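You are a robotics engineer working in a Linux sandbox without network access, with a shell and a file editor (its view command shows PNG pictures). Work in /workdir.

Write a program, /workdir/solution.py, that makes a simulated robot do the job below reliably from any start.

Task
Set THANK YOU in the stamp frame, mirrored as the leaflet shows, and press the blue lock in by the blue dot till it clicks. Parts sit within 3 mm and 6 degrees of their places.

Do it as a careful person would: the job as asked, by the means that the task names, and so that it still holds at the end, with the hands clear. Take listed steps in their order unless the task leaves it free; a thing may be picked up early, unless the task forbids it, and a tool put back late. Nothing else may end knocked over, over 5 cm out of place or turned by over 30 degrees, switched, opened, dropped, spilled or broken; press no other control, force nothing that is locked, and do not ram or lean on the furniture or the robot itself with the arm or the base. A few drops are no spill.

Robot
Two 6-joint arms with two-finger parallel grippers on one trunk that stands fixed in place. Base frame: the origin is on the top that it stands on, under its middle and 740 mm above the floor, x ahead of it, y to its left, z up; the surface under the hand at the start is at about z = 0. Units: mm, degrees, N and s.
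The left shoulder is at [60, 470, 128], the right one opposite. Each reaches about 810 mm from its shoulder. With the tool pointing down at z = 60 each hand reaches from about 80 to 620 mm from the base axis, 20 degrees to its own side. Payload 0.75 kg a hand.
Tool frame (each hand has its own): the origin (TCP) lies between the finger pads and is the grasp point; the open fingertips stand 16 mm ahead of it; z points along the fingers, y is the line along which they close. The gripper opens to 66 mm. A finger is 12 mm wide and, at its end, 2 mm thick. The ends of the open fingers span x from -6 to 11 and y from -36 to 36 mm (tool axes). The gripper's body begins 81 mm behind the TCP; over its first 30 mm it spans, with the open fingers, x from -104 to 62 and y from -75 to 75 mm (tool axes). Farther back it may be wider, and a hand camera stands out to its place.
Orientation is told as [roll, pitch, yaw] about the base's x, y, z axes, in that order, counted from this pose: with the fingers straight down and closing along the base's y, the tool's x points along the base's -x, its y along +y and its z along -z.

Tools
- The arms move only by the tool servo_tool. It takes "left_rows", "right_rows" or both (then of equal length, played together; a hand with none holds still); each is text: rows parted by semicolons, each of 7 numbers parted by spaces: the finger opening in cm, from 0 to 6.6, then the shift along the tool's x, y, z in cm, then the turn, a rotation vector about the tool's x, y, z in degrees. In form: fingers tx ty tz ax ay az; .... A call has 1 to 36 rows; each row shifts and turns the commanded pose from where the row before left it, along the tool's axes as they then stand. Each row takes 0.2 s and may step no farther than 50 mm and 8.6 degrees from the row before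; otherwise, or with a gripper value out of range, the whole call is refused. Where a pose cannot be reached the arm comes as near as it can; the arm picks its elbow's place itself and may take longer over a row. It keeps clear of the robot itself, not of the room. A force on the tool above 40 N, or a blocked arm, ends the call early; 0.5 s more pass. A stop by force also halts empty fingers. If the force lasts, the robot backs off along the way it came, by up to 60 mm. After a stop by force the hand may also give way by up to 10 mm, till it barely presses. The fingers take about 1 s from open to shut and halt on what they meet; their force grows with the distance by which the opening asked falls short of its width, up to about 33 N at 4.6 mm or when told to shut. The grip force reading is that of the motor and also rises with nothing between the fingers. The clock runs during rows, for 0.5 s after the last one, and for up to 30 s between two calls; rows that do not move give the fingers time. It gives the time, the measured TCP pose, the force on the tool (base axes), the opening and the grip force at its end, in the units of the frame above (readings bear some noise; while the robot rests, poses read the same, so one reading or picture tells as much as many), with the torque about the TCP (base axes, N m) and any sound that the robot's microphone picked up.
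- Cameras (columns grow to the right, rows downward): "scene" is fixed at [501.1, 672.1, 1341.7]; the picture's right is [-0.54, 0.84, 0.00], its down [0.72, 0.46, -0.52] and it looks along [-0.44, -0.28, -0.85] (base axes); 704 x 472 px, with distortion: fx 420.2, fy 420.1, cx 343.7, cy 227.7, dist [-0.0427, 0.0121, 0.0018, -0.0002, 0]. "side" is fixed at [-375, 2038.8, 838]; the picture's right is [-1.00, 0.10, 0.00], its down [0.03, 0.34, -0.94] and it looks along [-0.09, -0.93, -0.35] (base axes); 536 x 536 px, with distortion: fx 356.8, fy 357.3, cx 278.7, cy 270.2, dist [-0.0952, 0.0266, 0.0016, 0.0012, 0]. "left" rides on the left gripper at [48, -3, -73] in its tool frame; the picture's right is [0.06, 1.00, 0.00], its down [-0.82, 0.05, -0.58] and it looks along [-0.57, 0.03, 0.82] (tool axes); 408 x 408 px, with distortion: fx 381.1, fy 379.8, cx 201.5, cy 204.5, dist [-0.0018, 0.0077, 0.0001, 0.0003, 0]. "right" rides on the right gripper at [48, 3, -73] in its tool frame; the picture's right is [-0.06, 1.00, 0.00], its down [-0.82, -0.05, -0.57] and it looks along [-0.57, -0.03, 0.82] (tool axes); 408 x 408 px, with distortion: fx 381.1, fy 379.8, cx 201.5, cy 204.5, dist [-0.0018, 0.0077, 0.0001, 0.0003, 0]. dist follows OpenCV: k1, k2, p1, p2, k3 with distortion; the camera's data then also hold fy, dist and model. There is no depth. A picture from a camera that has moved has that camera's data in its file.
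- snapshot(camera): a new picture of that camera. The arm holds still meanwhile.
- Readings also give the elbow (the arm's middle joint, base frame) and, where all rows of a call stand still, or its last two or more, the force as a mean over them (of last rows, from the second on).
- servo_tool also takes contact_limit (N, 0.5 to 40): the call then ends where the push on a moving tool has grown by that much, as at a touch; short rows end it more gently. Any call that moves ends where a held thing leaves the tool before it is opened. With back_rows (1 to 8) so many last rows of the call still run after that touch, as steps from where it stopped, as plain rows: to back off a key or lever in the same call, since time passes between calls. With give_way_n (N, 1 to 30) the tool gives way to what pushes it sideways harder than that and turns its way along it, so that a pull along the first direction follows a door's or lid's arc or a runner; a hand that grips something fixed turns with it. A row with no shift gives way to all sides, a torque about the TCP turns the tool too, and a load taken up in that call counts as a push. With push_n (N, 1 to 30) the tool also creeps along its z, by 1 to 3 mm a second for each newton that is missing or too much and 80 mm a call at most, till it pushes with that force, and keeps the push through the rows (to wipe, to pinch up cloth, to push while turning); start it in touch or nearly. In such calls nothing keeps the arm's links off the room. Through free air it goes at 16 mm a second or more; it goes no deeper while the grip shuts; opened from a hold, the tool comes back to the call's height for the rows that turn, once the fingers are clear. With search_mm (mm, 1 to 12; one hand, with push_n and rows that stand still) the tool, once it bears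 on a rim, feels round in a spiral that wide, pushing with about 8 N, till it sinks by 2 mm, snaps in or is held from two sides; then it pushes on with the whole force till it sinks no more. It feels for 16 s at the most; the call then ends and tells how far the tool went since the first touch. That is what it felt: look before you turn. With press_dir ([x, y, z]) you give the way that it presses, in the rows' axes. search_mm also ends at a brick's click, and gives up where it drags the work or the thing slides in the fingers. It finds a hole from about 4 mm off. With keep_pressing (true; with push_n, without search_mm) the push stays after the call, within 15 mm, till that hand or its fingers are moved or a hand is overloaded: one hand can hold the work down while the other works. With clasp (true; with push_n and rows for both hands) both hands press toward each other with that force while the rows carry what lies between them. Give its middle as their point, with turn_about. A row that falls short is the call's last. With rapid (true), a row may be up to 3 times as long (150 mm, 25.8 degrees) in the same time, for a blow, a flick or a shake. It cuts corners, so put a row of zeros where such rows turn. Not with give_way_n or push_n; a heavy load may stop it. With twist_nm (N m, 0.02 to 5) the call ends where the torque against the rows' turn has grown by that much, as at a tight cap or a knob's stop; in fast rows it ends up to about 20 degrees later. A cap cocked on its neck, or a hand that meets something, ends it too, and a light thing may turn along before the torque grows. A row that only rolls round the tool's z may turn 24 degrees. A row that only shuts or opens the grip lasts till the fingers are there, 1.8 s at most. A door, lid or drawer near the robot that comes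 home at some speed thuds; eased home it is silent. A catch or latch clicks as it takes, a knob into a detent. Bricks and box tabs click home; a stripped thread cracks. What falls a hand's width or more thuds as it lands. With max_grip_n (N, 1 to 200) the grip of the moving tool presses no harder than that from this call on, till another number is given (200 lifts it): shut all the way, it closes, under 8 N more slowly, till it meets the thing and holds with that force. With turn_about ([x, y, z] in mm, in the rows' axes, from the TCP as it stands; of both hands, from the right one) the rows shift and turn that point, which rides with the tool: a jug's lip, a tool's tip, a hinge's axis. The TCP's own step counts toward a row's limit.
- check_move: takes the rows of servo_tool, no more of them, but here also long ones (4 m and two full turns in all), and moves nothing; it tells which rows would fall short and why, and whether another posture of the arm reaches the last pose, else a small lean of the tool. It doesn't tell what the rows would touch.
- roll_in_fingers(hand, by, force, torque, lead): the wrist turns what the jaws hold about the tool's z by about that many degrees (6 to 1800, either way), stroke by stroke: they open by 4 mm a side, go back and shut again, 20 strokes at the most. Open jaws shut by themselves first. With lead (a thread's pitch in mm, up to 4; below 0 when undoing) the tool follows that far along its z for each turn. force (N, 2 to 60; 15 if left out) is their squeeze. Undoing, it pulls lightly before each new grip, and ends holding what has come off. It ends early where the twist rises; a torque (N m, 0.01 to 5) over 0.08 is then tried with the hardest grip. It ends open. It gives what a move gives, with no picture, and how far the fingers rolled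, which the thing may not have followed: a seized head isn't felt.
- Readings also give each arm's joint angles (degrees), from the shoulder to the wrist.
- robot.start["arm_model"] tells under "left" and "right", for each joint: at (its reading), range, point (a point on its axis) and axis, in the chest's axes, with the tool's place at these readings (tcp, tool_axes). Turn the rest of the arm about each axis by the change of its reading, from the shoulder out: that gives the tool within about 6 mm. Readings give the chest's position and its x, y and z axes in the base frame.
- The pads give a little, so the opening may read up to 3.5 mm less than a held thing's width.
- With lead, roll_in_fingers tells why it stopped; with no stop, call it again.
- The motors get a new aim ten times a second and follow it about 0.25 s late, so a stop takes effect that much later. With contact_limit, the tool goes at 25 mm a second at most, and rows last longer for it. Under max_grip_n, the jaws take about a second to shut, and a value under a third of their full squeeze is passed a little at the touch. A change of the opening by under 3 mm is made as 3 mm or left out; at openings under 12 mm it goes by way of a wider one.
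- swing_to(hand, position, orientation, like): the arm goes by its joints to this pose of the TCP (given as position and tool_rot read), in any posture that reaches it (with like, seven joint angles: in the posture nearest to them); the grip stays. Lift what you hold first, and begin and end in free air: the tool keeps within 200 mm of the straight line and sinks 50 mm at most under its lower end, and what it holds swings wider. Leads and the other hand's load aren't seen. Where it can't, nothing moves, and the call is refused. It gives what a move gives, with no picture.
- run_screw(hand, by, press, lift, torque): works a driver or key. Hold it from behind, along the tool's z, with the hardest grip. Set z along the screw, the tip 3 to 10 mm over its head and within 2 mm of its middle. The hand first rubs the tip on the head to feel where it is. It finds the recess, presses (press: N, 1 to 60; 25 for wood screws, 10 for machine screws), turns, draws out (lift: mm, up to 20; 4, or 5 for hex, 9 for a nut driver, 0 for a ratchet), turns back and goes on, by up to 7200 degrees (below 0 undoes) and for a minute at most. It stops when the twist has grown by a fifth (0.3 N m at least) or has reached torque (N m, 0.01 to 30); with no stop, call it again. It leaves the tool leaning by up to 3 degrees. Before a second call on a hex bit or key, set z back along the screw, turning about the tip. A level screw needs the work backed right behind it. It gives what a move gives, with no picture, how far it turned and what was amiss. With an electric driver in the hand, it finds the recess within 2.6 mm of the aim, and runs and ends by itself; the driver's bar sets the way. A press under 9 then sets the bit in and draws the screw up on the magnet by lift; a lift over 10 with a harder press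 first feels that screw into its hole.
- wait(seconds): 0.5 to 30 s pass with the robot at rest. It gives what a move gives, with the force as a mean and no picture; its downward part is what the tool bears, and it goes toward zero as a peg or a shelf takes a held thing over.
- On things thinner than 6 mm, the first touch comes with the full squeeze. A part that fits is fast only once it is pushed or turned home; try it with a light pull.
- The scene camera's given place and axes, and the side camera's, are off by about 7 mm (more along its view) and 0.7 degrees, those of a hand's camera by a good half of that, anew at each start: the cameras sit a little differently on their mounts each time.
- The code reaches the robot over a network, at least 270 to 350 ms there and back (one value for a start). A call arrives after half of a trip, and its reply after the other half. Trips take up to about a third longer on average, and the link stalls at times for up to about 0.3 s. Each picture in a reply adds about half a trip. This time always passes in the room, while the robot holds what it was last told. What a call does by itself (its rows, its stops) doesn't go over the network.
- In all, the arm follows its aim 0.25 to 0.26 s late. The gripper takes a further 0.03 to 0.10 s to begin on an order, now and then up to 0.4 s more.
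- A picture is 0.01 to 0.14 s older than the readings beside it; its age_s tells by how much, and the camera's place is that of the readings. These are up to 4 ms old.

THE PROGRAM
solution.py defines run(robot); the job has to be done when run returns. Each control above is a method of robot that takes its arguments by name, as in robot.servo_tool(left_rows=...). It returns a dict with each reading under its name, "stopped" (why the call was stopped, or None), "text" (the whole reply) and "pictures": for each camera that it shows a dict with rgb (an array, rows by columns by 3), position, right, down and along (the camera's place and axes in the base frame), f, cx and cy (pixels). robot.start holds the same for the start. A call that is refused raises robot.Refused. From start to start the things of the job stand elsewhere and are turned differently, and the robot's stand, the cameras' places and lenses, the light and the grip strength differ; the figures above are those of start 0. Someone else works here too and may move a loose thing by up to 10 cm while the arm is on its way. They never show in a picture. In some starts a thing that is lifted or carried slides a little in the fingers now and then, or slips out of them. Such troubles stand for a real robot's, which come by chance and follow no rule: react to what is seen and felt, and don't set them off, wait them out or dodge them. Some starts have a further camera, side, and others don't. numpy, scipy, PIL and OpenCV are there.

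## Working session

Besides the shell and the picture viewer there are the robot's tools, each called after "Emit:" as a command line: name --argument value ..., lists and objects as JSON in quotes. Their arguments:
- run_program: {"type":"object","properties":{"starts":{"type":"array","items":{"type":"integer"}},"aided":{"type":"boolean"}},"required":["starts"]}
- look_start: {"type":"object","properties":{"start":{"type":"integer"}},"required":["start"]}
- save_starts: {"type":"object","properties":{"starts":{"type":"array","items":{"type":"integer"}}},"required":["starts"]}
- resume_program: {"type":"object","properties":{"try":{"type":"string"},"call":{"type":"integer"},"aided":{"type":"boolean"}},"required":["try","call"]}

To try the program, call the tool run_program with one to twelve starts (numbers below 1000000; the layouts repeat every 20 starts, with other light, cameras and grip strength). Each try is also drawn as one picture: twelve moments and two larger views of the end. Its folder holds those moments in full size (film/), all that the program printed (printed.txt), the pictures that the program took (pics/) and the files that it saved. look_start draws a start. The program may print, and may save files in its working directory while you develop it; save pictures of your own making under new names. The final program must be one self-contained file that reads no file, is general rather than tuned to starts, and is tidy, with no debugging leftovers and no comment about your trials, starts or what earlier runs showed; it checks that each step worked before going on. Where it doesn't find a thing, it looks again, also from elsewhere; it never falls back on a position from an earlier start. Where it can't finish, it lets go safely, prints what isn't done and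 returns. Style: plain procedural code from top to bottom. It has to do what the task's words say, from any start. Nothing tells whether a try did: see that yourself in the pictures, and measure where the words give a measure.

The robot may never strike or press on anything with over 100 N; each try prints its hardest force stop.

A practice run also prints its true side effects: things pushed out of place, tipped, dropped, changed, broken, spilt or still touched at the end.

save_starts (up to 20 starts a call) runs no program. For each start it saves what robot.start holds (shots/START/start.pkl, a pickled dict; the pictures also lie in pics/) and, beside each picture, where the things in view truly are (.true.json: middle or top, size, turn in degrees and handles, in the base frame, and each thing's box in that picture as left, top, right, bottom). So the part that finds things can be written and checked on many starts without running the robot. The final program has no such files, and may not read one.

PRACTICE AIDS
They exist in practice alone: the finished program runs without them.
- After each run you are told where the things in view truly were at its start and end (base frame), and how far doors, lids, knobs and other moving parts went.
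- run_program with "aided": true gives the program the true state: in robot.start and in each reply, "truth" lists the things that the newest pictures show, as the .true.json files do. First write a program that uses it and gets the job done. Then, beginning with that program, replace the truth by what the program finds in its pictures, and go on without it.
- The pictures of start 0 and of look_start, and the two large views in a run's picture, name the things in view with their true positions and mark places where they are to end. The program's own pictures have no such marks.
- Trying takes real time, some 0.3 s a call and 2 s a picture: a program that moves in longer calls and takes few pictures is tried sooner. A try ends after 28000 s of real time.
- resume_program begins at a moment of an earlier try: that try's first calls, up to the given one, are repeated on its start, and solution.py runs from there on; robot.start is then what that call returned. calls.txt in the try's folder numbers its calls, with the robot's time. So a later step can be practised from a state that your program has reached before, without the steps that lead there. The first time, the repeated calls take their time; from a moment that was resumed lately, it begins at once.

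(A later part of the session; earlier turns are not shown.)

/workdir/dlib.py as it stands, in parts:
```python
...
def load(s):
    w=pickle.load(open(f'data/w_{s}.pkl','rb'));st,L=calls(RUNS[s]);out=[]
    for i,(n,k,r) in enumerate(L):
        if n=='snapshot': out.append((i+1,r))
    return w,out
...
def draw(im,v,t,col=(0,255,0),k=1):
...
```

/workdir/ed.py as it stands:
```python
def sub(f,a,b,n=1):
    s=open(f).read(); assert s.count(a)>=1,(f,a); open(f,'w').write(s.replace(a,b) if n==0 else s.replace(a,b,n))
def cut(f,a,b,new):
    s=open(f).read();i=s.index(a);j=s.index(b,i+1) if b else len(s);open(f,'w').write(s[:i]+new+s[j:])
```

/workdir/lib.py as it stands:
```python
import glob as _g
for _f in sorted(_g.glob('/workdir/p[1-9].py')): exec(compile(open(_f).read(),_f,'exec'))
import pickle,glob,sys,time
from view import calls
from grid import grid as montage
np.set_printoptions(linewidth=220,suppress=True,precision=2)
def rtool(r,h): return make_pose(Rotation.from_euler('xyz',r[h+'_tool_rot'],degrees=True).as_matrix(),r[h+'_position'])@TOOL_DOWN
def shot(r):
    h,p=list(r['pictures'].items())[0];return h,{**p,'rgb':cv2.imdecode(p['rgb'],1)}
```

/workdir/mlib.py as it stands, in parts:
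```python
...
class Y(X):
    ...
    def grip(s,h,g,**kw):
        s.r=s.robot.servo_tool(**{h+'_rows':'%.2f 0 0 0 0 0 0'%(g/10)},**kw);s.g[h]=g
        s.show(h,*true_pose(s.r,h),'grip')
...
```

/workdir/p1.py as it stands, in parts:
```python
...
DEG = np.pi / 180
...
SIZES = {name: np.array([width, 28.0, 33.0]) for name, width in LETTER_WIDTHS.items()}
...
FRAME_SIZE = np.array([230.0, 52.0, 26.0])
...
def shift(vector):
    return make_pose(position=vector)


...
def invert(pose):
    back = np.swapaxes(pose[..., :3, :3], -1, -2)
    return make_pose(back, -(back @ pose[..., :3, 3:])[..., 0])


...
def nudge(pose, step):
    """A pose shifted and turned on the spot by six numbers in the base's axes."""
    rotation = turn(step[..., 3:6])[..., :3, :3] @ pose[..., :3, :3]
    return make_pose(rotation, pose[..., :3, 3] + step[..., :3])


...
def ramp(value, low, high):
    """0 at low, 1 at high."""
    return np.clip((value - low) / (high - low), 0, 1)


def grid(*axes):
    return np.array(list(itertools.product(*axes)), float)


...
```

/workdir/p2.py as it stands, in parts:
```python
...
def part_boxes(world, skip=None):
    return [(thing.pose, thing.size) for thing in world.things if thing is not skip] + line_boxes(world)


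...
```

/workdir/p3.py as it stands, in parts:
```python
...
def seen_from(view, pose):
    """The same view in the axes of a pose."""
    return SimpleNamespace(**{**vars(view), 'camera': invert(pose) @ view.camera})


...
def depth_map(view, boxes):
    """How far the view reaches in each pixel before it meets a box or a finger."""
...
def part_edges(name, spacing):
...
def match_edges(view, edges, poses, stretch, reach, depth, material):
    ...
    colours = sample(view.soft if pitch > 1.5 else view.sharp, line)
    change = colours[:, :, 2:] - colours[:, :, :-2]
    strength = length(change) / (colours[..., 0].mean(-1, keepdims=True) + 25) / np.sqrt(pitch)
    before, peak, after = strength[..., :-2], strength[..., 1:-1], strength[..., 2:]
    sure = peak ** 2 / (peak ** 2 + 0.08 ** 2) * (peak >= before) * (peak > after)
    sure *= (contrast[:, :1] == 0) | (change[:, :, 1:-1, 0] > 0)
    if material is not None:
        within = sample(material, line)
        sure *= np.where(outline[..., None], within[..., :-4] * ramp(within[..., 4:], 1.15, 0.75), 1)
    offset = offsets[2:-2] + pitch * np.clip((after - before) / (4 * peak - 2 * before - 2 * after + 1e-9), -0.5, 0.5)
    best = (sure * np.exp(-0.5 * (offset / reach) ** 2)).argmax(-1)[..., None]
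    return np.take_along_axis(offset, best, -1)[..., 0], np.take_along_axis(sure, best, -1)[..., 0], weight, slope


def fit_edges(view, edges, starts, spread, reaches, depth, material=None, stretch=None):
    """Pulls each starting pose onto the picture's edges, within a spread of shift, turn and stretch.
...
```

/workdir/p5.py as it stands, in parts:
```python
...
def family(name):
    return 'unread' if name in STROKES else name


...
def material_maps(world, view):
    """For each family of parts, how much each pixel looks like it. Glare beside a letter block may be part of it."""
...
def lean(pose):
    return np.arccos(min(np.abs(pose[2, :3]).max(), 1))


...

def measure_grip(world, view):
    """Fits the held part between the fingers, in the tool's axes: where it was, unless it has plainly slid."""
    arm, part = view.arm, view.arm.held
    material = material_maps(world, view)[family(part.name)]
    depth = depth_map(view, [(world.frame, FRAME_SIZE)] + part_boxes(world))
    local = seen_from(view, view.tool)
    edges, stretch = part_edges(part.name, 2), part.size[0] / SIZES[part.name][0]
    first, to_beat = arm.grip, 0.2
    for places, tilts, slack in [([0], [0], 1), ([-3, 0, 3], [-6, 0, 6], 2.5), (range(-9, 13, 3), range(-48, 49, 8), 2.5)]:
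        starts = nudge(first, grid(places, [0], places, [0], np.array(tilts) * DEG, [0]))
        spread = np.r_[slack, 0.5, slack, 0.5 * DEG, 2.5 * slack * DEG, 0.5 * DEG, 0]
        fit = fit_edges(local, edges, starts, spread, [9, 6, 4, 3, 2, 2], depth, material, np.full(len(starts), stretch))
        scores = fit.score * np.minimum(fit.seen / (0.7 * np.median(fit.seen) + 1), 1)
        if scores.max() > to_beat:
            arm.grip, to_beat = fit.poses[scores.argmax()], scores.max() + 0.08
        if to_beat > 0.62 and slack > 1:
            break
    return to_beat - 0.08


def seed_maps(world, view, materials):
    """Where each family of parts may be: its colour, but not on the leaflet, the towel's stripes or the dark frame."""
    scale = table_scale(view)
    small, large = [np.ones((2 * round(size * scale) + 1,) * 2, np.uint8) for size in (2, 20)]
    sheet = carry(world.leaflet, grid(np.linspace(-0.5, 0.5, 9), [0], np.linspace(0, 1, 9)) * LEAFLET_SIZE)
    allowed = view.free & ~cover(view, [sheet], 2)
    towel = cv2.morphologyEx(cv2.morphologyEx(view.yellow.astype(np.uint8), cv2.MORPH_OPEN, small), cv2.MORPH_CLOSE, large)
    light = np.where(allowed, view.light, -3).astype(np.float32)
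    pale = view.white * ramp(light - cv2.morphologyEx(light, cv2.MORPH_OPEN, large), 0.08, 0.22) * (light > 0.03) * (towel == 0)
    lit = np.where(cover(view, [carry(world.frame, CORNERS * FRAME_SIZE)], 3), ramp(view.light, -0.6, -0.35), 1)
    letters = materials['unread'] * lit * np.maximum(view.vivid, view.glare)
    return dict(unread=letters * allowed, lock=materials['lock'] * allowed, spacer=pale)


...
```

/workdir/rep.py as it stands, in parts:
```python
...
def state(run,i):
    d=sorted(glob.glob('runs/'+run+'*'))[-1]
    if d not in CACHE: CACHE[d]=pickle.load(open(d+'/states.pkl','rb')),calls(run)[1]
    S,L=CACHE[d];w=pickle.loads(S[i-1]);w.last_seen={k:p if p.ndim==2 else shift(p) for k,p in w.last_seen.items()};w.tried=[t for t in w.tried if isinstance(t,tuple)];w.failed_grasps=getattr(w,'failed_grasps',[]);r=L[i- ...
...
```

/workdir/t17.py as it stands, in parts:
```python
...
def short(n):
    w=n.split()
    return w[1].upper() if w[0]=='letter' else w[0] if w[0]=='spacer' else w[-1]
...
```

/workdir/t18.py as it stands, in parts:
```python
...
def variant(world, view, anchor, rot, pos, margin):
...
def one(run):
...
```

```bash
cd /workdir && cat p9.py devtail.py devhooks.py build.sh brief.sh seg.sh rep.py
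```

```text
# ---------------------------------------------------------------- the job

def tries_at(world, thing):
    """How often the robot has gone for something in this place since the line last grew."""
    return sum(count == world.count and length(thing.pose[:3, 3] - place) < 25 for count, place in world.tried)


def known(world, name):
    """The likeliest of the listed things with this name, or None."""
    named = [thing for thing in world.things if thing.name == name and (tries_at(world, thing) < 4 or in_line(world, thing))]
    return max(named, key=lambda thing: thing.score + in_line(world, thing) - 0.2 * tries_at(world, thing), default=None)


def survey(world):
    """Looks the board and its surroundings over, row by row."""
    spots = grid(np.linspace(290, -290, 5), [-135, 0, 125], [10]).reshape(5, 3, 3)
    spots[1::2] = spots[1::2, ::-1]
    for spot in carry(world.board, spots.reshape(-1, 3)):
        view = look_at(world, [world.arms[int(spot[1] < 0)]], spot, 290)
        if view is not None:
            learn_grey(world, view)
            observe(world, view)


def search(world, name, scatter):
    """Looks for a part from new places, beginning where it was last seen, until it or a new unread block turns up."""
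    unread = sum(thing.name == 'unread' for thing in world.things)
    start = world.last_seen.get(name, world.board)[:3, 3]
    spots = carry(world.board, grid(np.linspace(-420, 420, 7), [-260, -135, 0, 125], [10]))
    spots[:, :2] += world.random.normal(0, scatter, (len(spots), 2))
    for spot in [start * [1, 1, 0], *spots[np.argsort(length(spots - start))]]:
        view = look_at(world, world.arms, spot, 290)
        if view is not None:
            observe(world, view)
        if known(world, name) or (name in STROKES and sum(thing.name == 'unread' for thing in world.things) > unread):
            return


def examine(world, thing):
    """Looks at an unread block from above and from both ends. Gives it back if it is still unread."""
    for end in (0, 1, -1):
        along = thing.pose[:3, 2] * [1, 1, 0]
        if end == 1:
            ends = along * np.sign(thing.pose[2, 2] + 0.01)
        direction = Z if end == 0 else Z + 1.2 * end * ends
        view = look_at(world, world.arms, thing.pose[:3, 3], 160, direction=direction)
        if view is not None:
            observe(world, view)
        thing = successor(world, thing)
        if thing is None or thing.name != 'unread':
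            return None
    return thing


def move_part(world, part):
    world.whim = world.random.uniform(0, 0.3, 500)
    world.tried.append((world.count, part.pose[:3, 3]))
    arm = pick_up(world, part)
    if arm is not None:
        deliver(world, arm)
    for arm in world.arms:
        withdraw(world, arm)


def strays(world):
    """The loose things that lie in or on the frame, from the blue dot's end on."""
    things = [thing for thing in world.things if box_distance(thing.pose[:3, 3], world.frame, FRAME_SIZE + [0, 0, 80]) < 0]
    return sorted(things, key=lambda thing: thing.pose[:3, 3] @ world.frame[:3, 0])


def work_on(world, name, attempt):
    """Takes the next step toward setting a part."""
    part = known(world, name)
    unread = [thing for thing in world.things if thing.name == 'unread' and tries_at(world, thing) < 4]
    in_the_way = [thing for thing in strays(world) if tries_at(world, thing) < 3]
    if part is not None and in_line(world, part) and turns_left(name, part.pose) < 0.5:
        if name == 'lock':
            press_lock(world, part)
        else:
            look_again(world, part.pose[:3, 3])
    elif in_the_way:
        move_part(world, in_the_way[0])
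    elif part is not None:
        move_part(world, part)
    elif name in STROKES and unread:
        block = min(unread, key=lambda thing: abs(thing.size[0] - SIZES[name][0]) + 10 * tries_at(world, thing))
        world.tried.append((world.count, block.pose[:3, 3]))
        block = examine(world, block)
        if block is not None:
            move_part(world, block)
    else:
        search(world, name, min(8 * attempt, 40))
        world.tried = []


def make_world(robot):
    arms = [SimpleNamespace(hand=hand, calibration=np.zeros(16), skew=np.zeros(6), opening=WIDE_OPEN, in_step=False,
                            held=None, grip=None, gives=[], grey=np.zeros(3), greys=[]) for hand in SIDE]
    world = SimpleNamespace(robot=robot, arms=arms, things=[], last_seen={}, tried=[], failed_grasps=[], frame=None,
                            board=None, leaflet=None, count=0, doubts={}, clicked=False, random=np.random.default_rng(0))
    note_reply(world, robot.start)
    for arm in arms:
        arm.command = arm.joints
    return world


def do_job(world):
    """Gives what is left undone, or None."""
    if not (find_frame(world) and calibrate(world)):
        return 'the stamp frame was not found, so nothing is set'
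    world.leaflet = world.board @ shift([0, 180, -BOARD_TOP / 2]) @ turn(X, -LEAFLET_LEAN)
    survey(world)
    attempts = dict.fromkeys(LINE, 0)
    while not world.clicked and attempts[LINE[world.count]] < 24:
        name = LINE[world.count]
        work_on(world, name, attempts[name])
        attempts[name] += 1
    missing = LINE[world.count:-1] + ([] if world.clicked else ['lock'])
    return 'not set: ' + ', '.join(missing) if missing else None


def run(robot):
    world = make_world(robot)
    swing(world, world.arms[1], PARKED)
    undone = do_job(world)
    for arm in world.arms:
        move_joints(world, arm, PARKED)
    print('Not done: ' + undone if undone else 'THANK YOU is set and the lock has clicked.')


# ======== development logging only
import pickle as _pk, time as _time, traceback as _tb, os as _os
np.set_printoptions(linewidth=220, suppress=True, precision=2)
_LOG = []
_DBG = []
def dbg(*a):
    _DBG.append('[%d] ' % len(_LOG) + ' '.join(str(x) for x in a))
class _Rec:
    def __init__(s, robot):
        s._r = robot; s.start = robot.start; s.Refused = robot.Refused
    def __getattr__(s, name):
        def call(**kw):
            try:
                r = getattr(s._r, name)(**kw)
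            except s.Refused as e:
                _LOG.append((name, kw, 'REFUSED ' + str(e))); dbg('REFUSED', name, e); raise
            _LOG.append((name, kw, {k: v for k, v in r.items() if k != 'pictures'}))
            if name == 'snapshot':
                _LOG[-1][2]['pictures'] = {c: {**p, 'rgb': cv2.imencode('.png', p['rgb'])[1]} for c, p in r['pictures'].items()}
            else:
                extra = [l for l in r['text'].split('\n') if l and not l.startswith(('left_', 'right_', 'chest', 'time_s', 'left joints allow', 'right joints allow', 'stops so far'))]
                if extra or r['stopped']: dbg(name, 'STOPPED' if r['stopped'] else '', r['stopped'] or '', extra)
            return r
        return call
_run = run
def _wrap(name, after):
    f = globals()[name]
    def g(*a, **k):
        r = f(*a, **k); after(r, *a, **k); return r
    globals()[name] = g
def _save(robot):
    _pk.dump(({k: v for k, v in robot.start.items() if k != 'pictures'}, _LOG), open('calls.pkl', 'wb'))
    open('dbg.txt', 'w').write('\n'.join(_DBG) + '\n')
def run(robot):
    t = _time.process_time()
    try:
        _run(_Rec(robot))
    except Exception:
        print(_tb.format_exc()[-1500:])
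    finally:
        print('calls', len(_LOG), 'pics', sum(l[0] == 'snapshot' for l in _LOG), 'cpu %.0f' % (_time.process_time() - t))
        _save(robot)
_U = np.array([1, 1, 1, DEG, DEG, DEG])
def _t(p): return 'None' if p is None else '%s%s ln%.0f s%.2f' % (p.name, p.pose[:3, 3].round(1), np.degrees(lean(p.pose)), p.score)
def _pre(name, before):
    f = globals()[name]
    def g(*a, **k):
        before(*a, **k); return f(*a, **k)
    globals()[name] = g
_STATES = {}
def _state(w, *a):
    r, w.robot = w.robot, None
    rep, w.reply = w.reply, {k: v for k, v in w.reply.items() if k != 'pictures'}
    _STATES[len(_LOG)] = _pk.dumps(w); w.robot = r; w.reply = rep
    _pk.dump(_STATES, open('states.pkl', 'wb')) if a and a[0] == 'save' else None
_WORLD = []
_wrap('make_world', lambda r, robot: _WORLD.append(r))
_save0 = _save
def _save(robot):
    _save0(robot); _pk.dump(_STATES, open('states.pkl', 'wb'))
_pre('look', _state)
_wrap('sight_landmark', lambda r, w, v, lm: r or dbg('not seen', lm))
_wrap('move_joints', lambda r, w, a, j: dbg('  travel', a.hand, np.degrees(j).round(0), 'err', np.degrees(a.joints - j).round(1), 'tcp', a.reading[:3, 3].round(0)))
_wrap('glide', lambda r, w, a, t, **k: dbg('    glide', (t @ shift(FINGERTIP))[:3, 3].round(0), 'miss', (difference(whereabouts(a) @ shift(FINGERTIP), t @ shift(FINGERTIP)) / _U).round(1), 'F', np.round(w.reply[a.hand + '_contact_force'])))
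_wrap('swing', lambda r, w, a, j: dbg('  swing', a.hand, 'err', np.degrees(a.joints - j).round(1)))
_wrap('survey', lambda r, w: dbg('SURVEY', '; '.join(_t(t) for t in w.things)))
_pre('work_on', lambda w, n, k: (_state(w), dbg('WORK', n, k, _t(known(w, n)), 't=%.0f' % w.reply['time_s'])))
_pre('search', lambda w, n, k: dbg('SEARCH', n))
_wrap('examine', lambda r, w, t: dbg('EXAMINED', _t(t), '->', _t(successor(w, t))))
_wrap('best_grasp', lambda r, w, p, m: dbg('  grasp', _t(p), 'NONE' if r is None else '%s ax%d tilt %.0f c%.1f d%.1f s%.1f off %s' % (r.arm.hand, closing_axis(r.grip), np.degrees(np.arccos(-(p.pose @ invert(r.grip))[2, 2])), r.cost, r.direct, r.staged, (r.grip[:3, 3] - FINGERTIP)[::2])))
_wrap('set_fingers', lambda r, w, a, o: dbg('  fingers %.0f -> %.1f' % (o, a.width)))
_mg = measure_grip
def measure_grip(w, v):
    g = v.arm.grip; r = _mg(w, v); dbg('  grip %.2f' % r, 'change', (difference(v.arm.grip, g) / _U).round(1), 'at', (v.arm.grip[:3, 3] - FINGERTIP).round(1), 'w', v.arm.width); return r
_rf = follow_frame
def follow_frame(w, v, d):
    g = w.frame; r = _rf(w, v, d); c = (difference(w.frame, g) / _U)[[0, 1, 2, 5]].round(1)
    if np.abs(c).max() > 1.2: dbg('  frame', r, c)
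    return r
_wrap('line_up', lambda r, w, a, l: dbg('  line_up', r, l, (difference(invert(w.frame) @ whereabouts(a) @ a.grip, slot(a.held.name)) / _U).round(1)))
_pre('press_lock', lambda w, l: dbg('PRESS'))
_wrap('set_in_channel', lambda r, w, a: dbg('  ENTER', r))
_pre('put_down', lambda w, a, p: dbg('  PUT', p[:3, 3].round(0), 'turns %.1f' % turns_left(a.held.name, p)))
_wrap('as_it_hangs', lambda r, a, s: dbg('  AS IT HANGS'))
_wrap('let_go', lambda r, w, a, *p: dbg('  RELEASED count', w.count, w.doubts if any(w.doubts.values()) else ''))
_wrap('pick_up', lambda r, w, p: r is None and dbg('  PICK FAILED'))
#!/bin/sh
# build.sh [final]
if [ "$1" = final ]; then cat p[1-9].py > solution.py; else cat p[1-9].py devtail.py devhooks.py > solution.py; fi
python -m py_compile solution.py
#!/bin/sh
# brief.sh RUN : one line per work step
awk '/SURVEY/{next} /WORK/{if(l)print l; l=$0; sub(/WORK /,"",l); next} /ENTER/{l=l" E:"$NF} /PICK FAILED/{l=l" PICKFAIL"} /NONE/{l=l" NONE"} /PUT/{l=l" PUT"$NF} /STOPPED/{l=l" STOP"} /SEARCH/{l=l" SEARCH"} /EXAMINED/{l=l" EXAM"} /PRESS/{l=l" PRESS"} /heard/{l=l" "$NF} /HANGS/{l=l" HANGS"} /RELEASED/{l=l" c"$4} /REFUSED/{l=l" REFUSED"} /out of reach/{l=l" REACH"} END{print l}' runs/$1*/dbg.txt | sed 's/  */ /g; s/\[ /[/g'
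#!/bin/sh
# seg.sh RUN lo hi
awk -F'[][]' -v a=$2 -v b=$3 '$2>=a && $2<=b' runs/$1*/dbg.txt | sed 's/  */ /g; s/\[ /[/g; s/\. / /g; s/\.\]/]/g' | cut -c1-170
# rep.py RUN call... : re-run perception on logged pictures from the saved states and draw the result
from dlib import *
def state(run,i):
    d=sorted(glob.glob('runs/'+run+'*'))[-1]
    if d not in CACHE: CACHE[d]=pickle.load(open(d+'/states.pkl','rb')),calls(run)[1]
    S,L=CACHE[d];w=pickle.loads(S[i-1]);w.last_seen={k:p if p.ndim==2 else shift(p) for k,p in w.last_seen.items()};w.tried=[t for t in w.tried if isinstance(t,tuple)];w.failed_grasps=getattr(w,'failed_grasps',[]);r=L[i-1][2];h,p=shot(r);arm=w.arms[h=='right'];v=make_view(arm,p,arm.width);read_colours(v);v.rgb=p['rgb'];return w,v,r
CACHE={}
def picture(w,v,i,k=1):
    im=cv2.resize(v.rgb[...,::-1],None,fx=k,fy=k,interpolation=cv2.INTER_CUBIC)
    for t in w.things:
        if (t.pose[:3,3]-v.camera[:3,3])@v.camera[:3,2]>30:
            draw(im,v,t,dict(unread=(0,0,255),spacer=(255,0,255)).get(t.name,(0,255,0)),k);cv2.putText(im,'%.2f'%t.score,tuple((project(v,t.pose[:3,3])*k).astype(int).tolist()),0,.45,(255,255,255),1)
    if v.arm.held is not None: draw(im,v,SimpleNamespace(name=v.arm.held.name,size=v.arm.held.size,pose=v.tool@v.arm.grip),(255,255,0),k)
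    e=frame_edges()[:,0];e=carry(w.frame,e[e[:,2]>12]);e=e[(e-v.camera[:3,3])@v.camera[:3,2]>30]
    for p in project(v,e)*k: cv2.circle(im,(int(p[0]*16),int(p[1]*16)),16,(0,255,255),-1,cv2.LINE_AA,4)
    cv2.putText(im,str(i),(4,24),0,.9,(0,255,0),2);return im
def rerun(w,v):
    arm=v.arm
    if arm.held is not None and holding(arm): measure_grip(w,v)
    observe(w,v)
if __name__=='__main__':
    o=[];ids=[]
    for a in sys.argv[2:]:
        if '-' in a: lo,hi=map(int,a.split('-'));ids+=[i+1 for i,l in enumerate(calls(sys.argv[1])[1]) if l[0]=='snapshot' and lo<=i+1<=hi]
        else: ids.append(int(a))
    for i in ids:
        w,v,r=state(sys.argv[1],i);rerun(w,v);o.append(picture(w,v,i))
    montage(o,4,'v/a.png',1)
```

```bash
cd /workdir && cat t18.py && cat dlib.py | head -60 && cat ed.py
```

```text
# t18.py : replay carries with variants of measure_grip; tilt error against truth
from rep import *
import lib
from t17 import short
def variant(world, view, anchor, rot, pos, margin):
    arm, part = view.arm, view.arm.held
    material = material_maps(world, view)[family(part.name)]
    depth = depth_map(view, [(world.frame, FRAME_SIZE)] + part_boxes(world))
    local = seen_from(view, view.tool)
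    edges, stretch = part_edges(part.name, 2), part.size[0] / SIZES[part.name][0]
    first, to_beat, won = anchor, 0.2, 0
    for k,(places, tilts, slack) in enumerate([([0], [0], 1), ([-3, 0, 3], [-6, 0, 6], 2.5), (range(-9, 13, 3), range(-48, 49, 8), 2.5)]):
        starts = nudge(first, grid(places, [0], places, [0], np.array(tilts) * DEG, [0]))
        spread = np.r_[slack if k else pos, 0.5, slack if k else pos, 0.5 * DEG, (2.5 * slack if k else rot) * DEG, 0.5 * DEG, 0]
        fit = fit_edges(local, edges, starts, spread, [9, 6, 4, 3, 2, 2], depth, material, np.full(len(starts), stretch))
        scores = fit.score * np.minimum(fit.seen / (0.7 * np.median(fit.seen) + 1), 1)
        if scores.max() > to_beat:
            arm.grip, to_beat, won = fit.poses[scores.argmax()], scores.max() + margin, k
        if to_beat > 0.54+margin and slack > 1:
            break
    return won
V=[('now',False,2.5,1,.08),('anch2.5',True,2.5,1,.08),('anch.5',True,.5,1,.08),('anch.2',True,.2,1,.08),('anch.2m',True,.2,1,.14),('none',True,.01,.01,9)]
def one(run):
    L=calls(run)[1];out=[];S=pickle.load(open('runs/'+run+'/states.pkl','rb'));anch=None
    for i,l in enumerate(L):
        if l[0]!='snapshot' or i<66: continue
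        w=pickle.loads(S[i]);held=[a for a in w.arms if a.held is not None]
        if not held or not holding(held[0]): anch=None;continue
        w,v,r=state(run,i+1);a=v.arm
        if a.held.name=='unread': continue
        if anch is None: anch=[a.grip]*len(V);cur=list(anch)
        T={short(x['name']):x for x in r['truth']};e=[];wn=[]
        for k,(n,an,rot,pos,m) in enumerate(V):
            a.grip=cur[k];won=variant(w,v,anch[k] if an else cur[k],rot,pos,m);cur[k]=a.grip
            if won: anch[k]=a.grip
            p=v.tool@a.grip
            if a.held.name in T:
                t=T[a.held.name]['tilt'];fold=lambda t:min(t%90,90-t%90)
                e.append(np.degrees(lean(p))-fold(t));wn.append(won)
        if e: out.append((run,i+1,a.held.name,e,wn))
    return out
from multiprocessing import Pool
runs=[d[5:] for d in sorted(glob.glob('runs/'+sys.argv[1]+'*'))]
R=sum(Pool(2).map(one,runs),[]);pickle.dump(R,open('data/t18.pkl','wb'))
print([v[0] for v in V])
for k,f in [('letters',lambda n:n in STROKES),('spacer',lambda n:n=='spacer'),('lock',lambda n:n=='lock')]:
    E=np.abs([r[3] for r in R if f(r[2])]);W=np.array([r[4] for r in R if f(r[2])])
    print(k,len(E),'mean',E.mean(0).round(2),'>3',(E>3).sum(0),'rewon',(W>0).sum(0))
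from lib import *
RUNS={1:'009_start1',**{s:'010_start%d'%s for s in (22,24,26,27,31,34,35,36,37,39)}}
def load(s):
    w=pickle.load(open(f'data/w_{s}.pkl','rb'));st,L=calls(RUNS[s]);out=[]
    for i,(n,k,r) in enumerate(L):
        if n=='snapshot': out.append((i+1,r))
    return w,out
def mkview(w,r):
    h,p=shot(r);v=make_view(w.arms[h=='right'],p,r.get(h+'_gripper_width',66));read_colours(v);v.rgb=p['rgb'];return v
def truth(r):
    t=r['truth'];t=t['things'] if isinstance(t,dict) else t;o={}
    for x in t:
        n=x['name']
        if n.startswith('letter'): o[n[7].upper()]=x
        elif n.startswith('spacer'): o['spacer']=x
        elif n=='type lock': o['lock']=x
    return o
def draw(im,v,t,col=(0,255,0),k=1):
    c=project(v,carry(t.pose,CORNERS*t.size))*k+(k-1)/2;eye=carry(invert(t.pose),v.camera[None,:3,3])[0]
    for i in range(8):
        for b,ax in ((4,0),(2,1),(1,2)):
            if not i&b:
                oth=[a for a in range(3) if a!=ax]
                if any(np.sign(CORNERS[i,a])*eye[a]>t.size[a]/2 for a in oth): cv2.line(im,tuple((c[i]*16).astype(int).tolist()),tuple((c[i|b]*16).astype(int).tolist()),col,1,cv2.LINE_AA,4)
    if t.name in STROKES and eye[2]>17:
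        for s in STROKES[t.name]:
            p=np.array(s)*[t.size[0]/2-4,9.5];p=project(v,carry(t.pose,np.c_[p,np.full(len(p),INK_HEIGHT)]))*k+(k-1)/2
            cv2.polylines(im,[(p*16).astype(np.int32)],False,(0,255,255),1,cv2.LINE_AA,4)
def prep(w):
    w.leaflet=w.board@shift([0,180,-6])@turn(X,-LEAFLET_LEAN);w.things=[];w.frame_turn=0;w.count=0;w.last_seen={};w.tried=[];w.doubts={}
def sub(f,a,b,n=1):
    s=open(f).read(); assert s.count(a)>=1,(f,a); open(f,'w').write(s.replace(a,b) if n==0 else s.replace(a,b,n))
def cut(f,a,b,new):
    s=open(f).read();i=s.index(a);j=s.index(b,i+1) if b else len(s);open(f,'w').write(s[:i]+new+s[j:])
```

```bash
cd /workdir && cat > t19.py <<'E'
# t19.py run:call ... : held part, before (red) and after (cyan) measure_grip, with truth tilt
from rep import *
from t17 import short
o=[]
for a in sys.argv[1:]:
    run,i=a.split(':');i=int(i)
    w,v,r=state(run,i);arm=v.arm;g=arm.grip;s=measure_grip(w,v)
    im=cv2.resize(v.rgb[...,::-1],None,fx=1.5,fy=1.5,interpolation=cv2.INTER_CUBIC)
    draw(im,v,SimpleNamespace(name=arm.held.name,size=arm.held.size,pose=v.tool@g),(0,0,255),1.5)
    draw(im,v,SimpleNamespace(name=arm.held.name,size=arm.held.size,pose=v.tool@arm.grip),(255,255,0),1.5)
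    T={short(x['name']):x for x in r['truth']}
    cv2.putText(im,'%s %.2f b%.0f a%.0f t%s'%(a[4:],s,np.degrees(lean(v.tool@g)),np.degrees(lean(v.tool@arm.grip)),T.get(arm.held.name,{}).get('tilt')),(4,24),0,.7,(0,255,0),2)
    o.append(im)
montage(o,3,'v/a.png',1)
E
python t19.py 016_start44:352 016_start46:320 016_start48:293 017_start52:291 017_start57:403 017_start51:381
```

```text
(no output)
```

View /workdir/v/a.png

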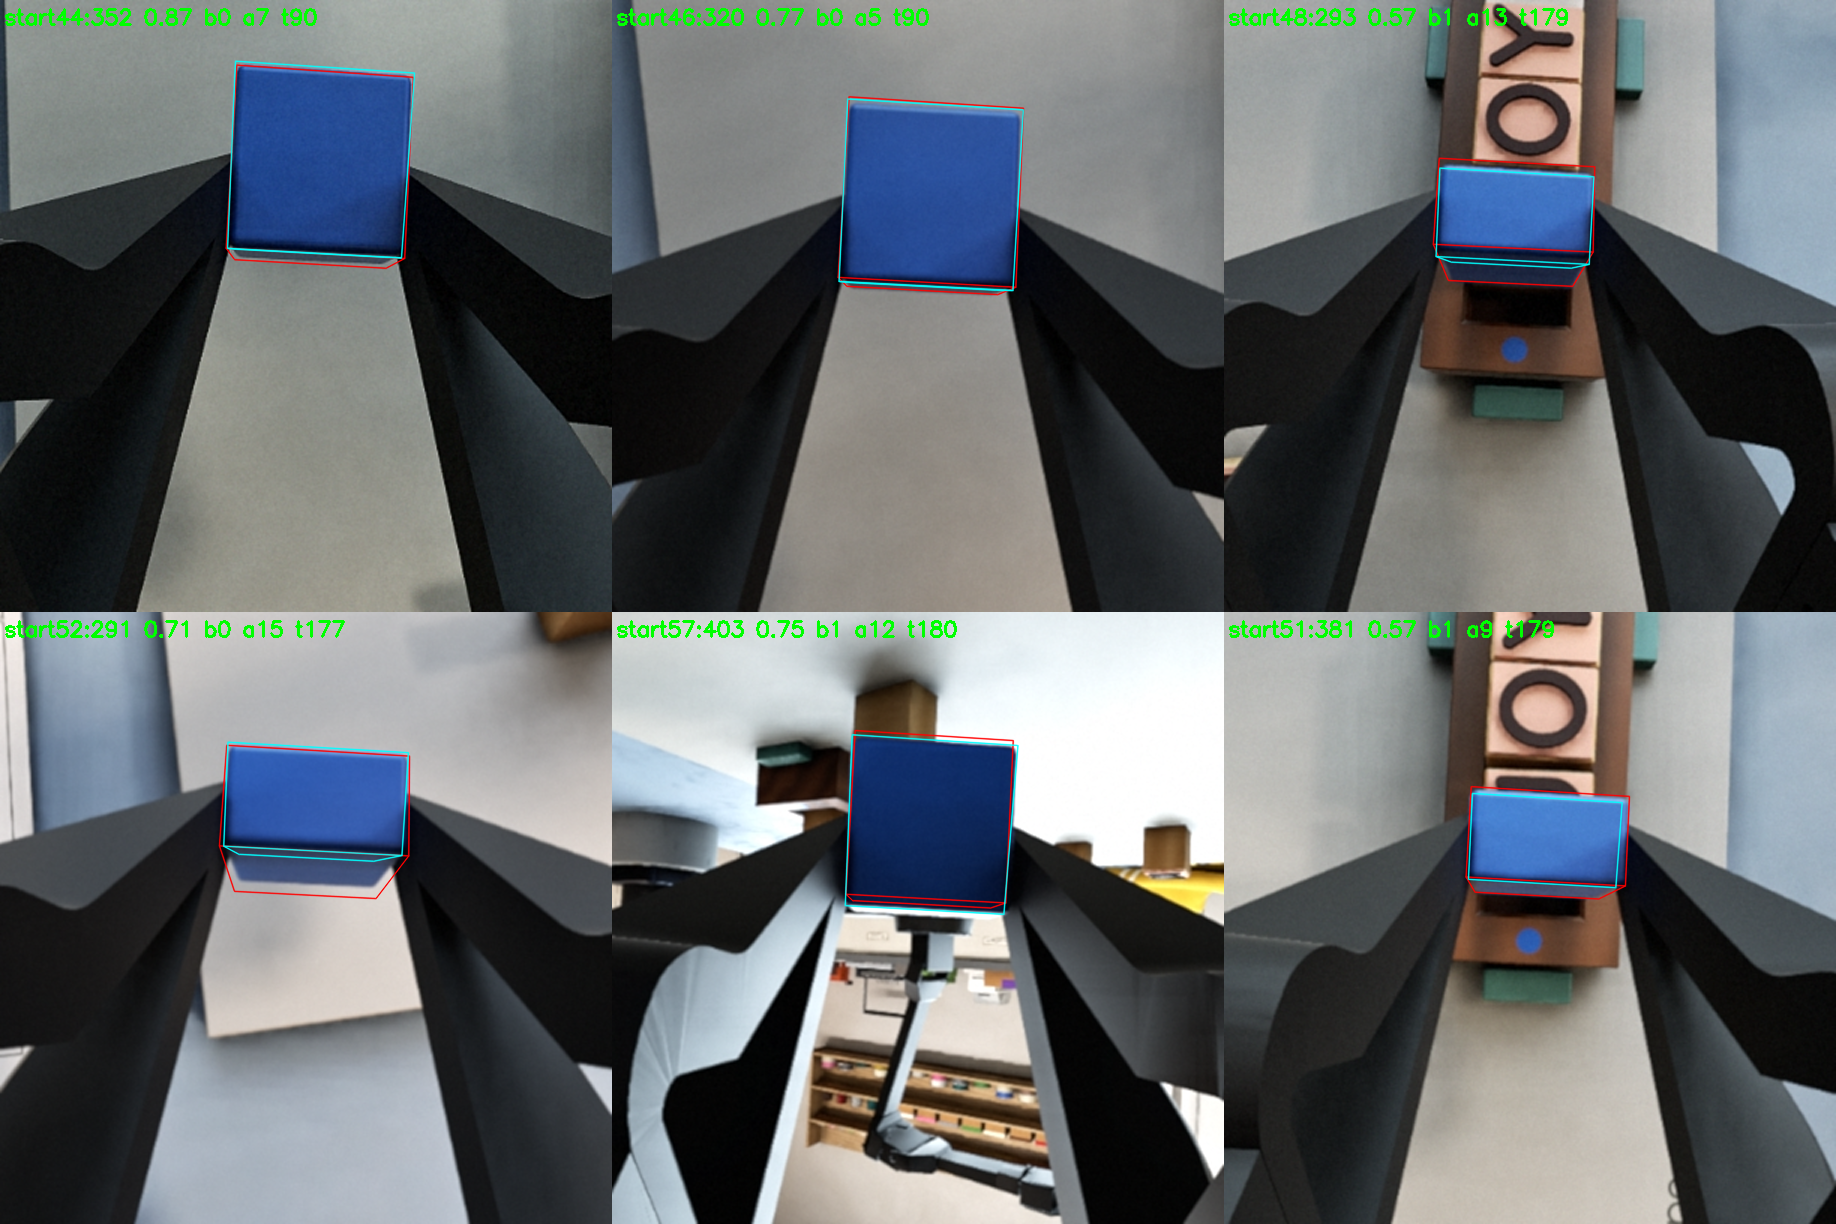

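```bash
cd /workdir && cat t17.py | head -30; python - <<'E'
import pickle,numpy as np
R=pickle.load(open('data/t18.pkl','rb'))
print(len(R))
for r in R:
    if abs(r[3][5])>4: print(r[0][4:],r[1],r[2],np.round(r[3]).astype(int),r[4][0],r[4][4])
E
```

```text
# t17.py RUNGLOB : held part relative to frame, estimate minus truth, at pictures over the channel (re-run perception)
from rep import *
def short(n):
    w=n.split()
    return w[1].upper() if w[0]=='letter' else w[0] if w[0]=='spacer' else w[-1]
def one(run):
    L=calls(run)[1];out=[]
    for i,l in enumerate(L):
        if l[0]!='snapshot' or i<66: continue
        S=CACHE.setdefault(run,pickle.load(open('runs/'+run+'/states.pkl','rb')) if run not in CACHE else None)
        w=pickle.loads(S[i]);held=[a for a in w.arms if a.held is not None]
        if not held or not holding(held[0]): continue
        a=held[0];rel=invert(w.frame)@whereabouts(a)@a.grip
        if abs(rel[1,3])>15 or abs(rel[0,3])>120: continue
        w,v,r=state(run,i+1);a=v.arm;measure_grip(w,v);load=[(v.tool@a.grip,a.held.size)]
        ok=follow_frame(w,v,depth_map(v,part_boxes(w)+load))
        T={short(x['name']):x for x in r['truth']}
        if a.held.name not in T or 'frame' not in T: continue
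        f=shift(T['frame']['centre'])@turn(Z,T['frame']['yaw']*DEG)
        e=(invert(w.frame)@v.tool@a.grip)[:3,3]-carry(invert(f),np.array([T[a.held.name]['centre']]))[0]
        out.append((run,i+1,a.held.name,e,T[a.held.name]['centre'][2]))
    return out
if __name__=='__main__':
    from multiprocessing import Pool
    runs=[d[5:] for d in sorted(glob.glob('runs/'+sys.argv[1]+'*'))]
    R=sum(Pool(2).map(one,runs),[])
    for k in LINE:
        for lo,hi in((0,70),(70,200)):
            E=np.array([r[3] for r in R if r[2]==k and lo<r[4]<=hi])
            if len(E): print(k,'low' if lo==0 else 'high',len(E),'mean',E.mean(0).round(1),'sd',E.std(0).round(1),end=' || ')
771
start43 127 A [-4 -4 -5 -5 -5 -5] 0 0
start51 400 lock [11 11 11 11 11 11] 1 1
start51 402 lock [ -4  -4  -4  -4 -10 -10] 2 0
start55 182 spacer [5 7 7 7 7 6] 0 1
start55 216 spacer [0 0 0 0 0 7] 0 0
start55 449 lock [ 2  2  2  2  0 16] 1 0
start57 375 lock [8 8 8 8 0 8] 1 0
start57 377 lock [-5 -5 -6 -6 -6 -5] 0 1
start57 502 lock [ 0  0  0  0  0 -5] 1 1
start57 504 lock [-1 -1 -1 -1 -1  5] 0 0
start57 506 lock [-1 -1  0  0  0  5] 0 0
start63 310 lock [-4 -4 -4 -4 -4 -4] 1 1
start63 315 lock [-5 -5 -5 -5 -5 -5] 0 0
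start63 320 lock [-5 -5 -5 -5 -5 -5] 0 0
start63 327 lock [-5 -5 -5 -5 -5 -5] 0 0
start63 332 lock [ 0 -5 -4 -4 -4 -5] 1 0
start63 337 lock [4 5 5 5 5 5] 1 0
start63 346 lock [-5 -4 -4 -4 -4 -4] 0 0
start63 367 lock [-2 -2 -2 -2 -2 -8] 0 1
start63 371 lock [1 1 1 1 1 7] 0 0
start63 373 lock [-1 -1 -1 -1  0  7] 0 0
start63 381 lock [-3 -3 -3 -3 -3 -6] 0 1
start63 680 lock [-13 -11 -14 -14 -22 -14] 1 0
start63 682 lock [ -8 -10  -7  -7  -9 -14] 1 1
```

```bash
cd /workdir && cat lib.py | head -20 && python - <<'E'
from ed import *
sub('p3.py',"sure *= np.where(outline[..., None], within[..., :-4] * ramp(within[..., 4:], 1.15, 0.75), 1)",
"mirroring = ramp(facing.max(0), 0.4, 0.3)[..., None]\n        sure *= np.where(outline[..., None], np.maximum(within[..., :-4], mirroring) * ramp(within[..., 4:], 1.15, 0.75), 1)")
sub('t18.py',"V=[('now',False,2.5,1,.08),('anch2.5',True,2.5,1,.08),('anch.5',True,.5,1,.08),('anch.2',True,.2,1,.08),('anch.2m',True,.2,1,.14),('none',True,.01,.01,9)]",
"V=[('now',False,2.5,1,.08),('anch1',True,1,1,.08),('anch.3',True,.3,1,.08),('anch.3m',True,.3,1,.14),('anch.3mm',True,.3,1,.2),('none',True,.01,.01,9)]")
sub('t18.py',"if a.held.name=='unread': continue","if a.held.name=='unread' or len(sys.argv)>2 and a.held.name not in sys.argv[2].split(','): continue")
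sub('t18.py',"    print(k,len(E)","    if len(E): print(k,len(E)")
E
./build.sh; time python t18.py '01[67]' lock
```

```text
import glob as _g
for _f in sorted(_g.glob('/workdir/p[1-9].py')): exec(compile(open(_f).read(),_f,'exec'))
import pickle,glob,sys,time
from view import calls
from grid import grid as montage
np.set_printoptions(linewidth=220,suppress=True,precision=2)
def rtool(r,h): return make_pose(Rotation.from_euler('xyz',r[h+'_tool_rot'],degrees=True).as_matrix(),r[h+'_position'])@TOOL_DOWN
def shot(r):
    h,p=list(r['pictures'].items())[0];return h,{**p,'rgb':cv2.imdecode(p['rgb'],1)}
['now', 'anch1', 'anch.3', 'anch.3m', 'anch.3mm', 'none']
lock 267 mean [1.39 1.12 1.23 1.05 1.07 0.99] >3 [25 22 34 25 14 15] rewon [51 45 64 33 18 12]
real	2m21.073s
user	3m12.533s
sys	0m10.424s
```

```bash
cd /workdir && python - <<'E'
import pickle,numpy as np
R=pickle.load(open('data/t18.pkl','rb'))
for r in R:
    if np.abs(r[3]).max()>3.5: print(r[0][9:],r[1],' '.join('%3d'%x for x in np.round(r[3])),''.join(map(str,r[4])))
E
```

```text
47 287  11  10  10  10  -2  -2 111100
51 332   2   7   7   1   1   1 011000
55 449   6   6   6   6   6   6 111111
57 343   5   5   5  -1  -1  -1 111000
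57 403   4   4   4   1   1   1 111000
57 446   5   1   5   0   0   0 101000
57 448   5   1   5   1   1   1 101000
57 450  -6  -2  -6  -2  -2  -2 101000
57 471  -1  -3  -3  -3  -3  -4 000000
57 494  -5  -5  -5   1   1   1 000000
57 496  -5  -5  -5   1   1   1 000000
57 502   0   0   0   0  -5  -5 111100
57 504  -1  -1  -1  -1  -1   5 000010
57 506  -1  -1   0   0  -1   5 000000
58 616  -1  -1   4   0   0   0 001000
61 360   6   9   9   4   4   4 011000
61 362  -3  -4  -4  -5  -4  -4 011100
63 267   8   8   8   1   1   1 111000
63 295  -4  -3  -3  -3   0   0 000000
63 300  -3  -4  -4  -4   1   1 000000
63 303  -5  -4  -4  -4   1   1 000000
63 315  -4  -5  -5  -5   1   1 111100
63 320  -5  -5  -5  -5   1   1 000000
63 327  -5   3   3  -5   1   1 011000
63 332   0   1   2  -5   0   0 100000
63 337  -1  -1   4   5   0   0 001000
63 342   1   2  -4  -3   1   1 000001
63 346   1   2  -4  -4   0   1 000000
63 367  -2  -2  -2  -2  -2  -8 011110
63 371   1   1   1   1   1   7 000000
63 373  -1  -1  -1   0   0   7 001000
63 381  -3  -3  -3  -3  -3  -6 011110
63 383  -3  -3  -3  -4  -4   1 000000
63 417  15  -1  -2  -2  27  -3 111120
63 419  22  -1   3   3  27  -1 111100
63 591  -5   1   0   0   0   0 100000
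63 594  -5   1   1   1   1   1 000000
63 680 -13 -13 -13 -13 -22 -13 111101
63 682  -6  -8  -8 -13 -10 -13 111010
63 759   3   1   4   4   0   0 001100
63 762  -2  -1  -4  -4   0   0 000000
63 764  -1  -1   0  -5  -1  -1 001000
63 791   1   1  -4   1   1   1 001000
63 796   1   0  -5   0   0   0 000000
63 800   1   1  -5   0   0   0 000000
```

```bash
cd /workdir && python - <<'E'
from ed import *
cut('t18.py',"def variant(","def one(",'''def variant(world, view, anchor, stages):
    arm, part = view.arm, view.arm.held
    if not hasattr(view,'mat'):
        view.mat = material_maps(world, view)[family(part.name)]
        view.dep = depth_map(view, [(world.frame, FRAME_SIZE)] + part_boxes(world));view.memo={}
    local = seen_from(view, view.tool)
    edges, stretch = part_edges(part.name, 2), part.size[0] / SIZES[part.name][0]
    best, won = 0.2, 0; arm.grip=anchor
    for k,(places, tilts, pos, rot, margin) in enumerate(stages):
        if best+margin>0.92: continue
        key=(anchor.tobytes(),places,tilts,pos,rot)
        if key not in view.memo:
            starts = nudge(anchor, grid(places, [0], places, [0], np.array(tilts) * DEG, [0]))
            spread = np.r_[pos, 0.5, pos, 0.5 * DEG, rot * DEG, 0.5 * DEG, 0]
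            view.memo[key]=fit_edges(local, edges, starts, spread, [9, 6, 4, 3, 2, 2], view.dep, view.mat, np.full(len(starts), stretch))
        fit=view.memo[key]
        scores = fit.score * np.minimum(fit.seen / (0.7 * np.median(fit.seen) + 1), 1)
        if scores.max() > best+margin:
            arm.grip, best, won = fit.poses[scores.argmax()], scores.max(), k
    return won
H0=((0,),(0,),1,.3,0);H0b=((0,),(0,),1,1,0)
H1=lambda m:((-6,-3,0,3,6),(0,),2,.3,m)
H2=lambda m:((-3,0,3),(-12,-6,0,6,12),2,3,m)
H3=lambda m:((-8,-4,0,4,8,12),tuple(range(-48,49,12)),2.5,6,m)
V=[('a',[H0,H1(.06),H2(.14),H3(.2)]),('b',[H0,H1(.06),H2(.2),H3(.25)]),('c',[H0,H1(.1),H2(.1),H3(.2)]),('d',[H0b,H1(.06),H2(.14),H3(.2)]),('e',[H0,H1(.03),H2(.14),H3(.2)]),('none',[])]
''')
sub('t18.py',"for k,(n,an,rot,pos,m) in enumerate(V):\n            a.grip=cur[k];won=variant(w,v,anch[k] if an else cur[k],rot,pos,m);cur[k]=a.grip","for k,(n,st) in enumerate(V):\n            a.grip=cur[k];won=variant(w,v,anch[k],st);cur[k]=a.grip")
sub('t18.py',"            if a.held.name in T:","            if a.held.name in T and 'frame' in T: ps.append((invert(v.tool)@shift(T[a.held.name]['centre']))[:3,3]-a.grip[:3,3])\n            if a.held.name in T:")
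sub('t18.py',"e=[];wn=[]","e=[];wn=[];ps=[]")
sub('t18.py',"e,wn))","e,wn,ps))")
E
time python t18.py '01[67]' lock;  python - <<'E'
import pickle,numpy as np
R=pickle.load(open('data/t18.pkl','rb'))
for r in R:
    if np.abs(r[3]).max()>3.5: print(r[0][9:],r[1],' '.join('%3d'%x for x in np.round(r[3])),''.join(map(str,r[4])))
E
```

```text
['a', 'b', 'c', 'd', 'e', 'none']
lock 267 mean [1.31 1.   1.44 1.21 1.2  2.58] >3 [26 14 35 15 25 34] rewon [45 39 51 35 81  0]
48 250  23   1  23  23   1   1 303310
48 252  15   1  15  15   1   1 000100
47 287  11  -2  11  -1  11  -2 202020
51 332  23  23  23  23  23   1 333330
51 334  17  17  17  17  17   0 000010
55 449   6   6   6   6   6   6 001010
57 343  -1  -1   5  -1  -1  -1 002000
57 349  -1  -1   7  -1  -1  -1 000000
57 469  -2  -2  -2  -2  -3 -19 222220
57 471  -3  -3  -3  -3  -4 -20 000000
57 473   2   2   2   1   2  20 000000
57 494   1   1  -5   1   1   1 000000
57 496   1   1  -5   1   1   1 000000
57 502  -5  -5   0   0  -5  -5 002200
57 504   0   0  -1  -1  -1   5 220020
57 506  -1  -1   0  -1  -1   5 000000
58 616   0   0   5  -1   0   0 002000
61 360   4   4   7   4   4   4 002010
61 362  -4  -4  -4  -4  -4  -4 112110
63 267   1   1   7   7   1   1 002200
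63 269  -1  -1   3   7  -1  -1 002010
63 300  -4   1  -4   1  -4   1 000000
63 303  -4   1  -4   1  -4   1 000000
63 310  -4   0  -4   0  -4   0 101010
63 315  -4   1  -4   0  -4   1 000000
63 320  -5   1  -5   0  -5   1 000000
63 327  -5   1  -5   0  -5   1 000000
63 332  -5   0  -5   0  -5   0 000000
63 337   5   0   5   0   5   0 000000
63 346  -4   0  -4   0  -4   0 000000
63 365  -2  -2  -2  -2  -2 -12 222220
63 369  -1  -1  -1  -1  -1  14 000000
63 371   1   1   1   1   1  19 000000
63 373   0   0  -1  -1   0  19 002000
63 377   1   1   0   1   1  19 111110
63 379   2   2   1   2   2  21 000000
63 381  -3  -5  -3  -3  -3  13 212220
63 383  -3   1  -4  -3  -3  20 000010
63 385  -3   3  -3  -3  -3  22 000010
63 387  -3   3  -3  -3  -3  22 000010
63 391  -2   4  -2  -2  -2  23 111110
63 396  -2  -2  -3  -3  -2  23 020000
63 401  -3  -2  -3  -3  -3  23 000000
63 406  -3  -3  -2  -2  -3  24 000000
63 411  -2  -2  -2  -2  -2  23 000000
63 413  -3  -3  -3  -3  -3  22 000000
63 417  -3  -2  -3  -3  -2  23 111110
63 419  -1  -2  -1  -1  -1  25 111110
63 678  -1   2  -1  -1  -1 -15 232220
63 680  -8  -8  -8  -9  -9 -37 222220
63 682  -8  -8  -8  -9  -9 -37 000000
63 759   0   0   4   1   0   0 112010
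63 762   0   0  -4  -1   0   0 000000
real	0m43.864s
user	1m7.645s
sys	0m3.872s
```

```bash
cd /workdir && python - <<'E'
from ed import *
cut('p5.py',"def measure_grip(","def seed_maps(",'''def measure_grip(world, view):
    """Fits the held part between the fingers, in the tool's axes: where it was, unless it has plainly slid.
    A picture tells little about its tilt, so a turn has to be plainer than a shift."""
    arm, part = view.arm, view.arm.held
    material = material_maps(world, view)[family(part.name)]
    depth = depth_map(view, [(world.frame, FRAME_SIZE)] + part_boxes(world))
    local = seen_from(view, view.tool)
    edges, stretch = part_edges(part.name, 2), part.size[0] / SIZES[part.name][0]
    seat, best = arm.seat, 0.2
    for places, tilts, give, tip, margin in [([0], [0], 1, 0.3, 0), (range(-6, 7, 3), [0], 2, 0.3, 0.06),
                                             (range(-3, 4, 3), range(-12, 13, 6), 2, 3, 0.2),
                                             (range(-8, 13, 4), range(-48, 49, 12), 2.5, 6, 0.25)]:
        if best + margin > 0.92:
            break
        starts = nudge(seat, grid(places, [0], places, [0], np.array(tilts) * DEG, [0]))
        spread = np.r_[give, 0.5, give, 0.5 * DEG, tip * DEG, 0.5 * DEG, 0]
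        fit = fit_edges(local, edges, starts, spread, [9, 6, 4, 3, 2, 2], depth, material, np.full(len(starts), stretch))
        scores = fit.score * np.minimum(fit.seen / (0.7 * np.median(fit.seen) + 1), 1)
        if scores.max() > best + margin:
            arm.grip, best = fit.poses[scores.argmax()], scores.max()
            arm.seat = arm.grip if margin else seat
    return best


''')
sub('rep.py',"w.failed_grasps=getattr(w,'failed_grasps',[]);","w.failed_grasps=getattr(w,'failed_grasps',[]);[setattr(a,'seat',getattr(a,'seat',a.grip)) for a in w.arms];")
E
python t19.py 016_start48:250 017_start51:332 017_start47:287 017_start57:343 017_start63:267 017_start61:360
```

```text
(no output)
```

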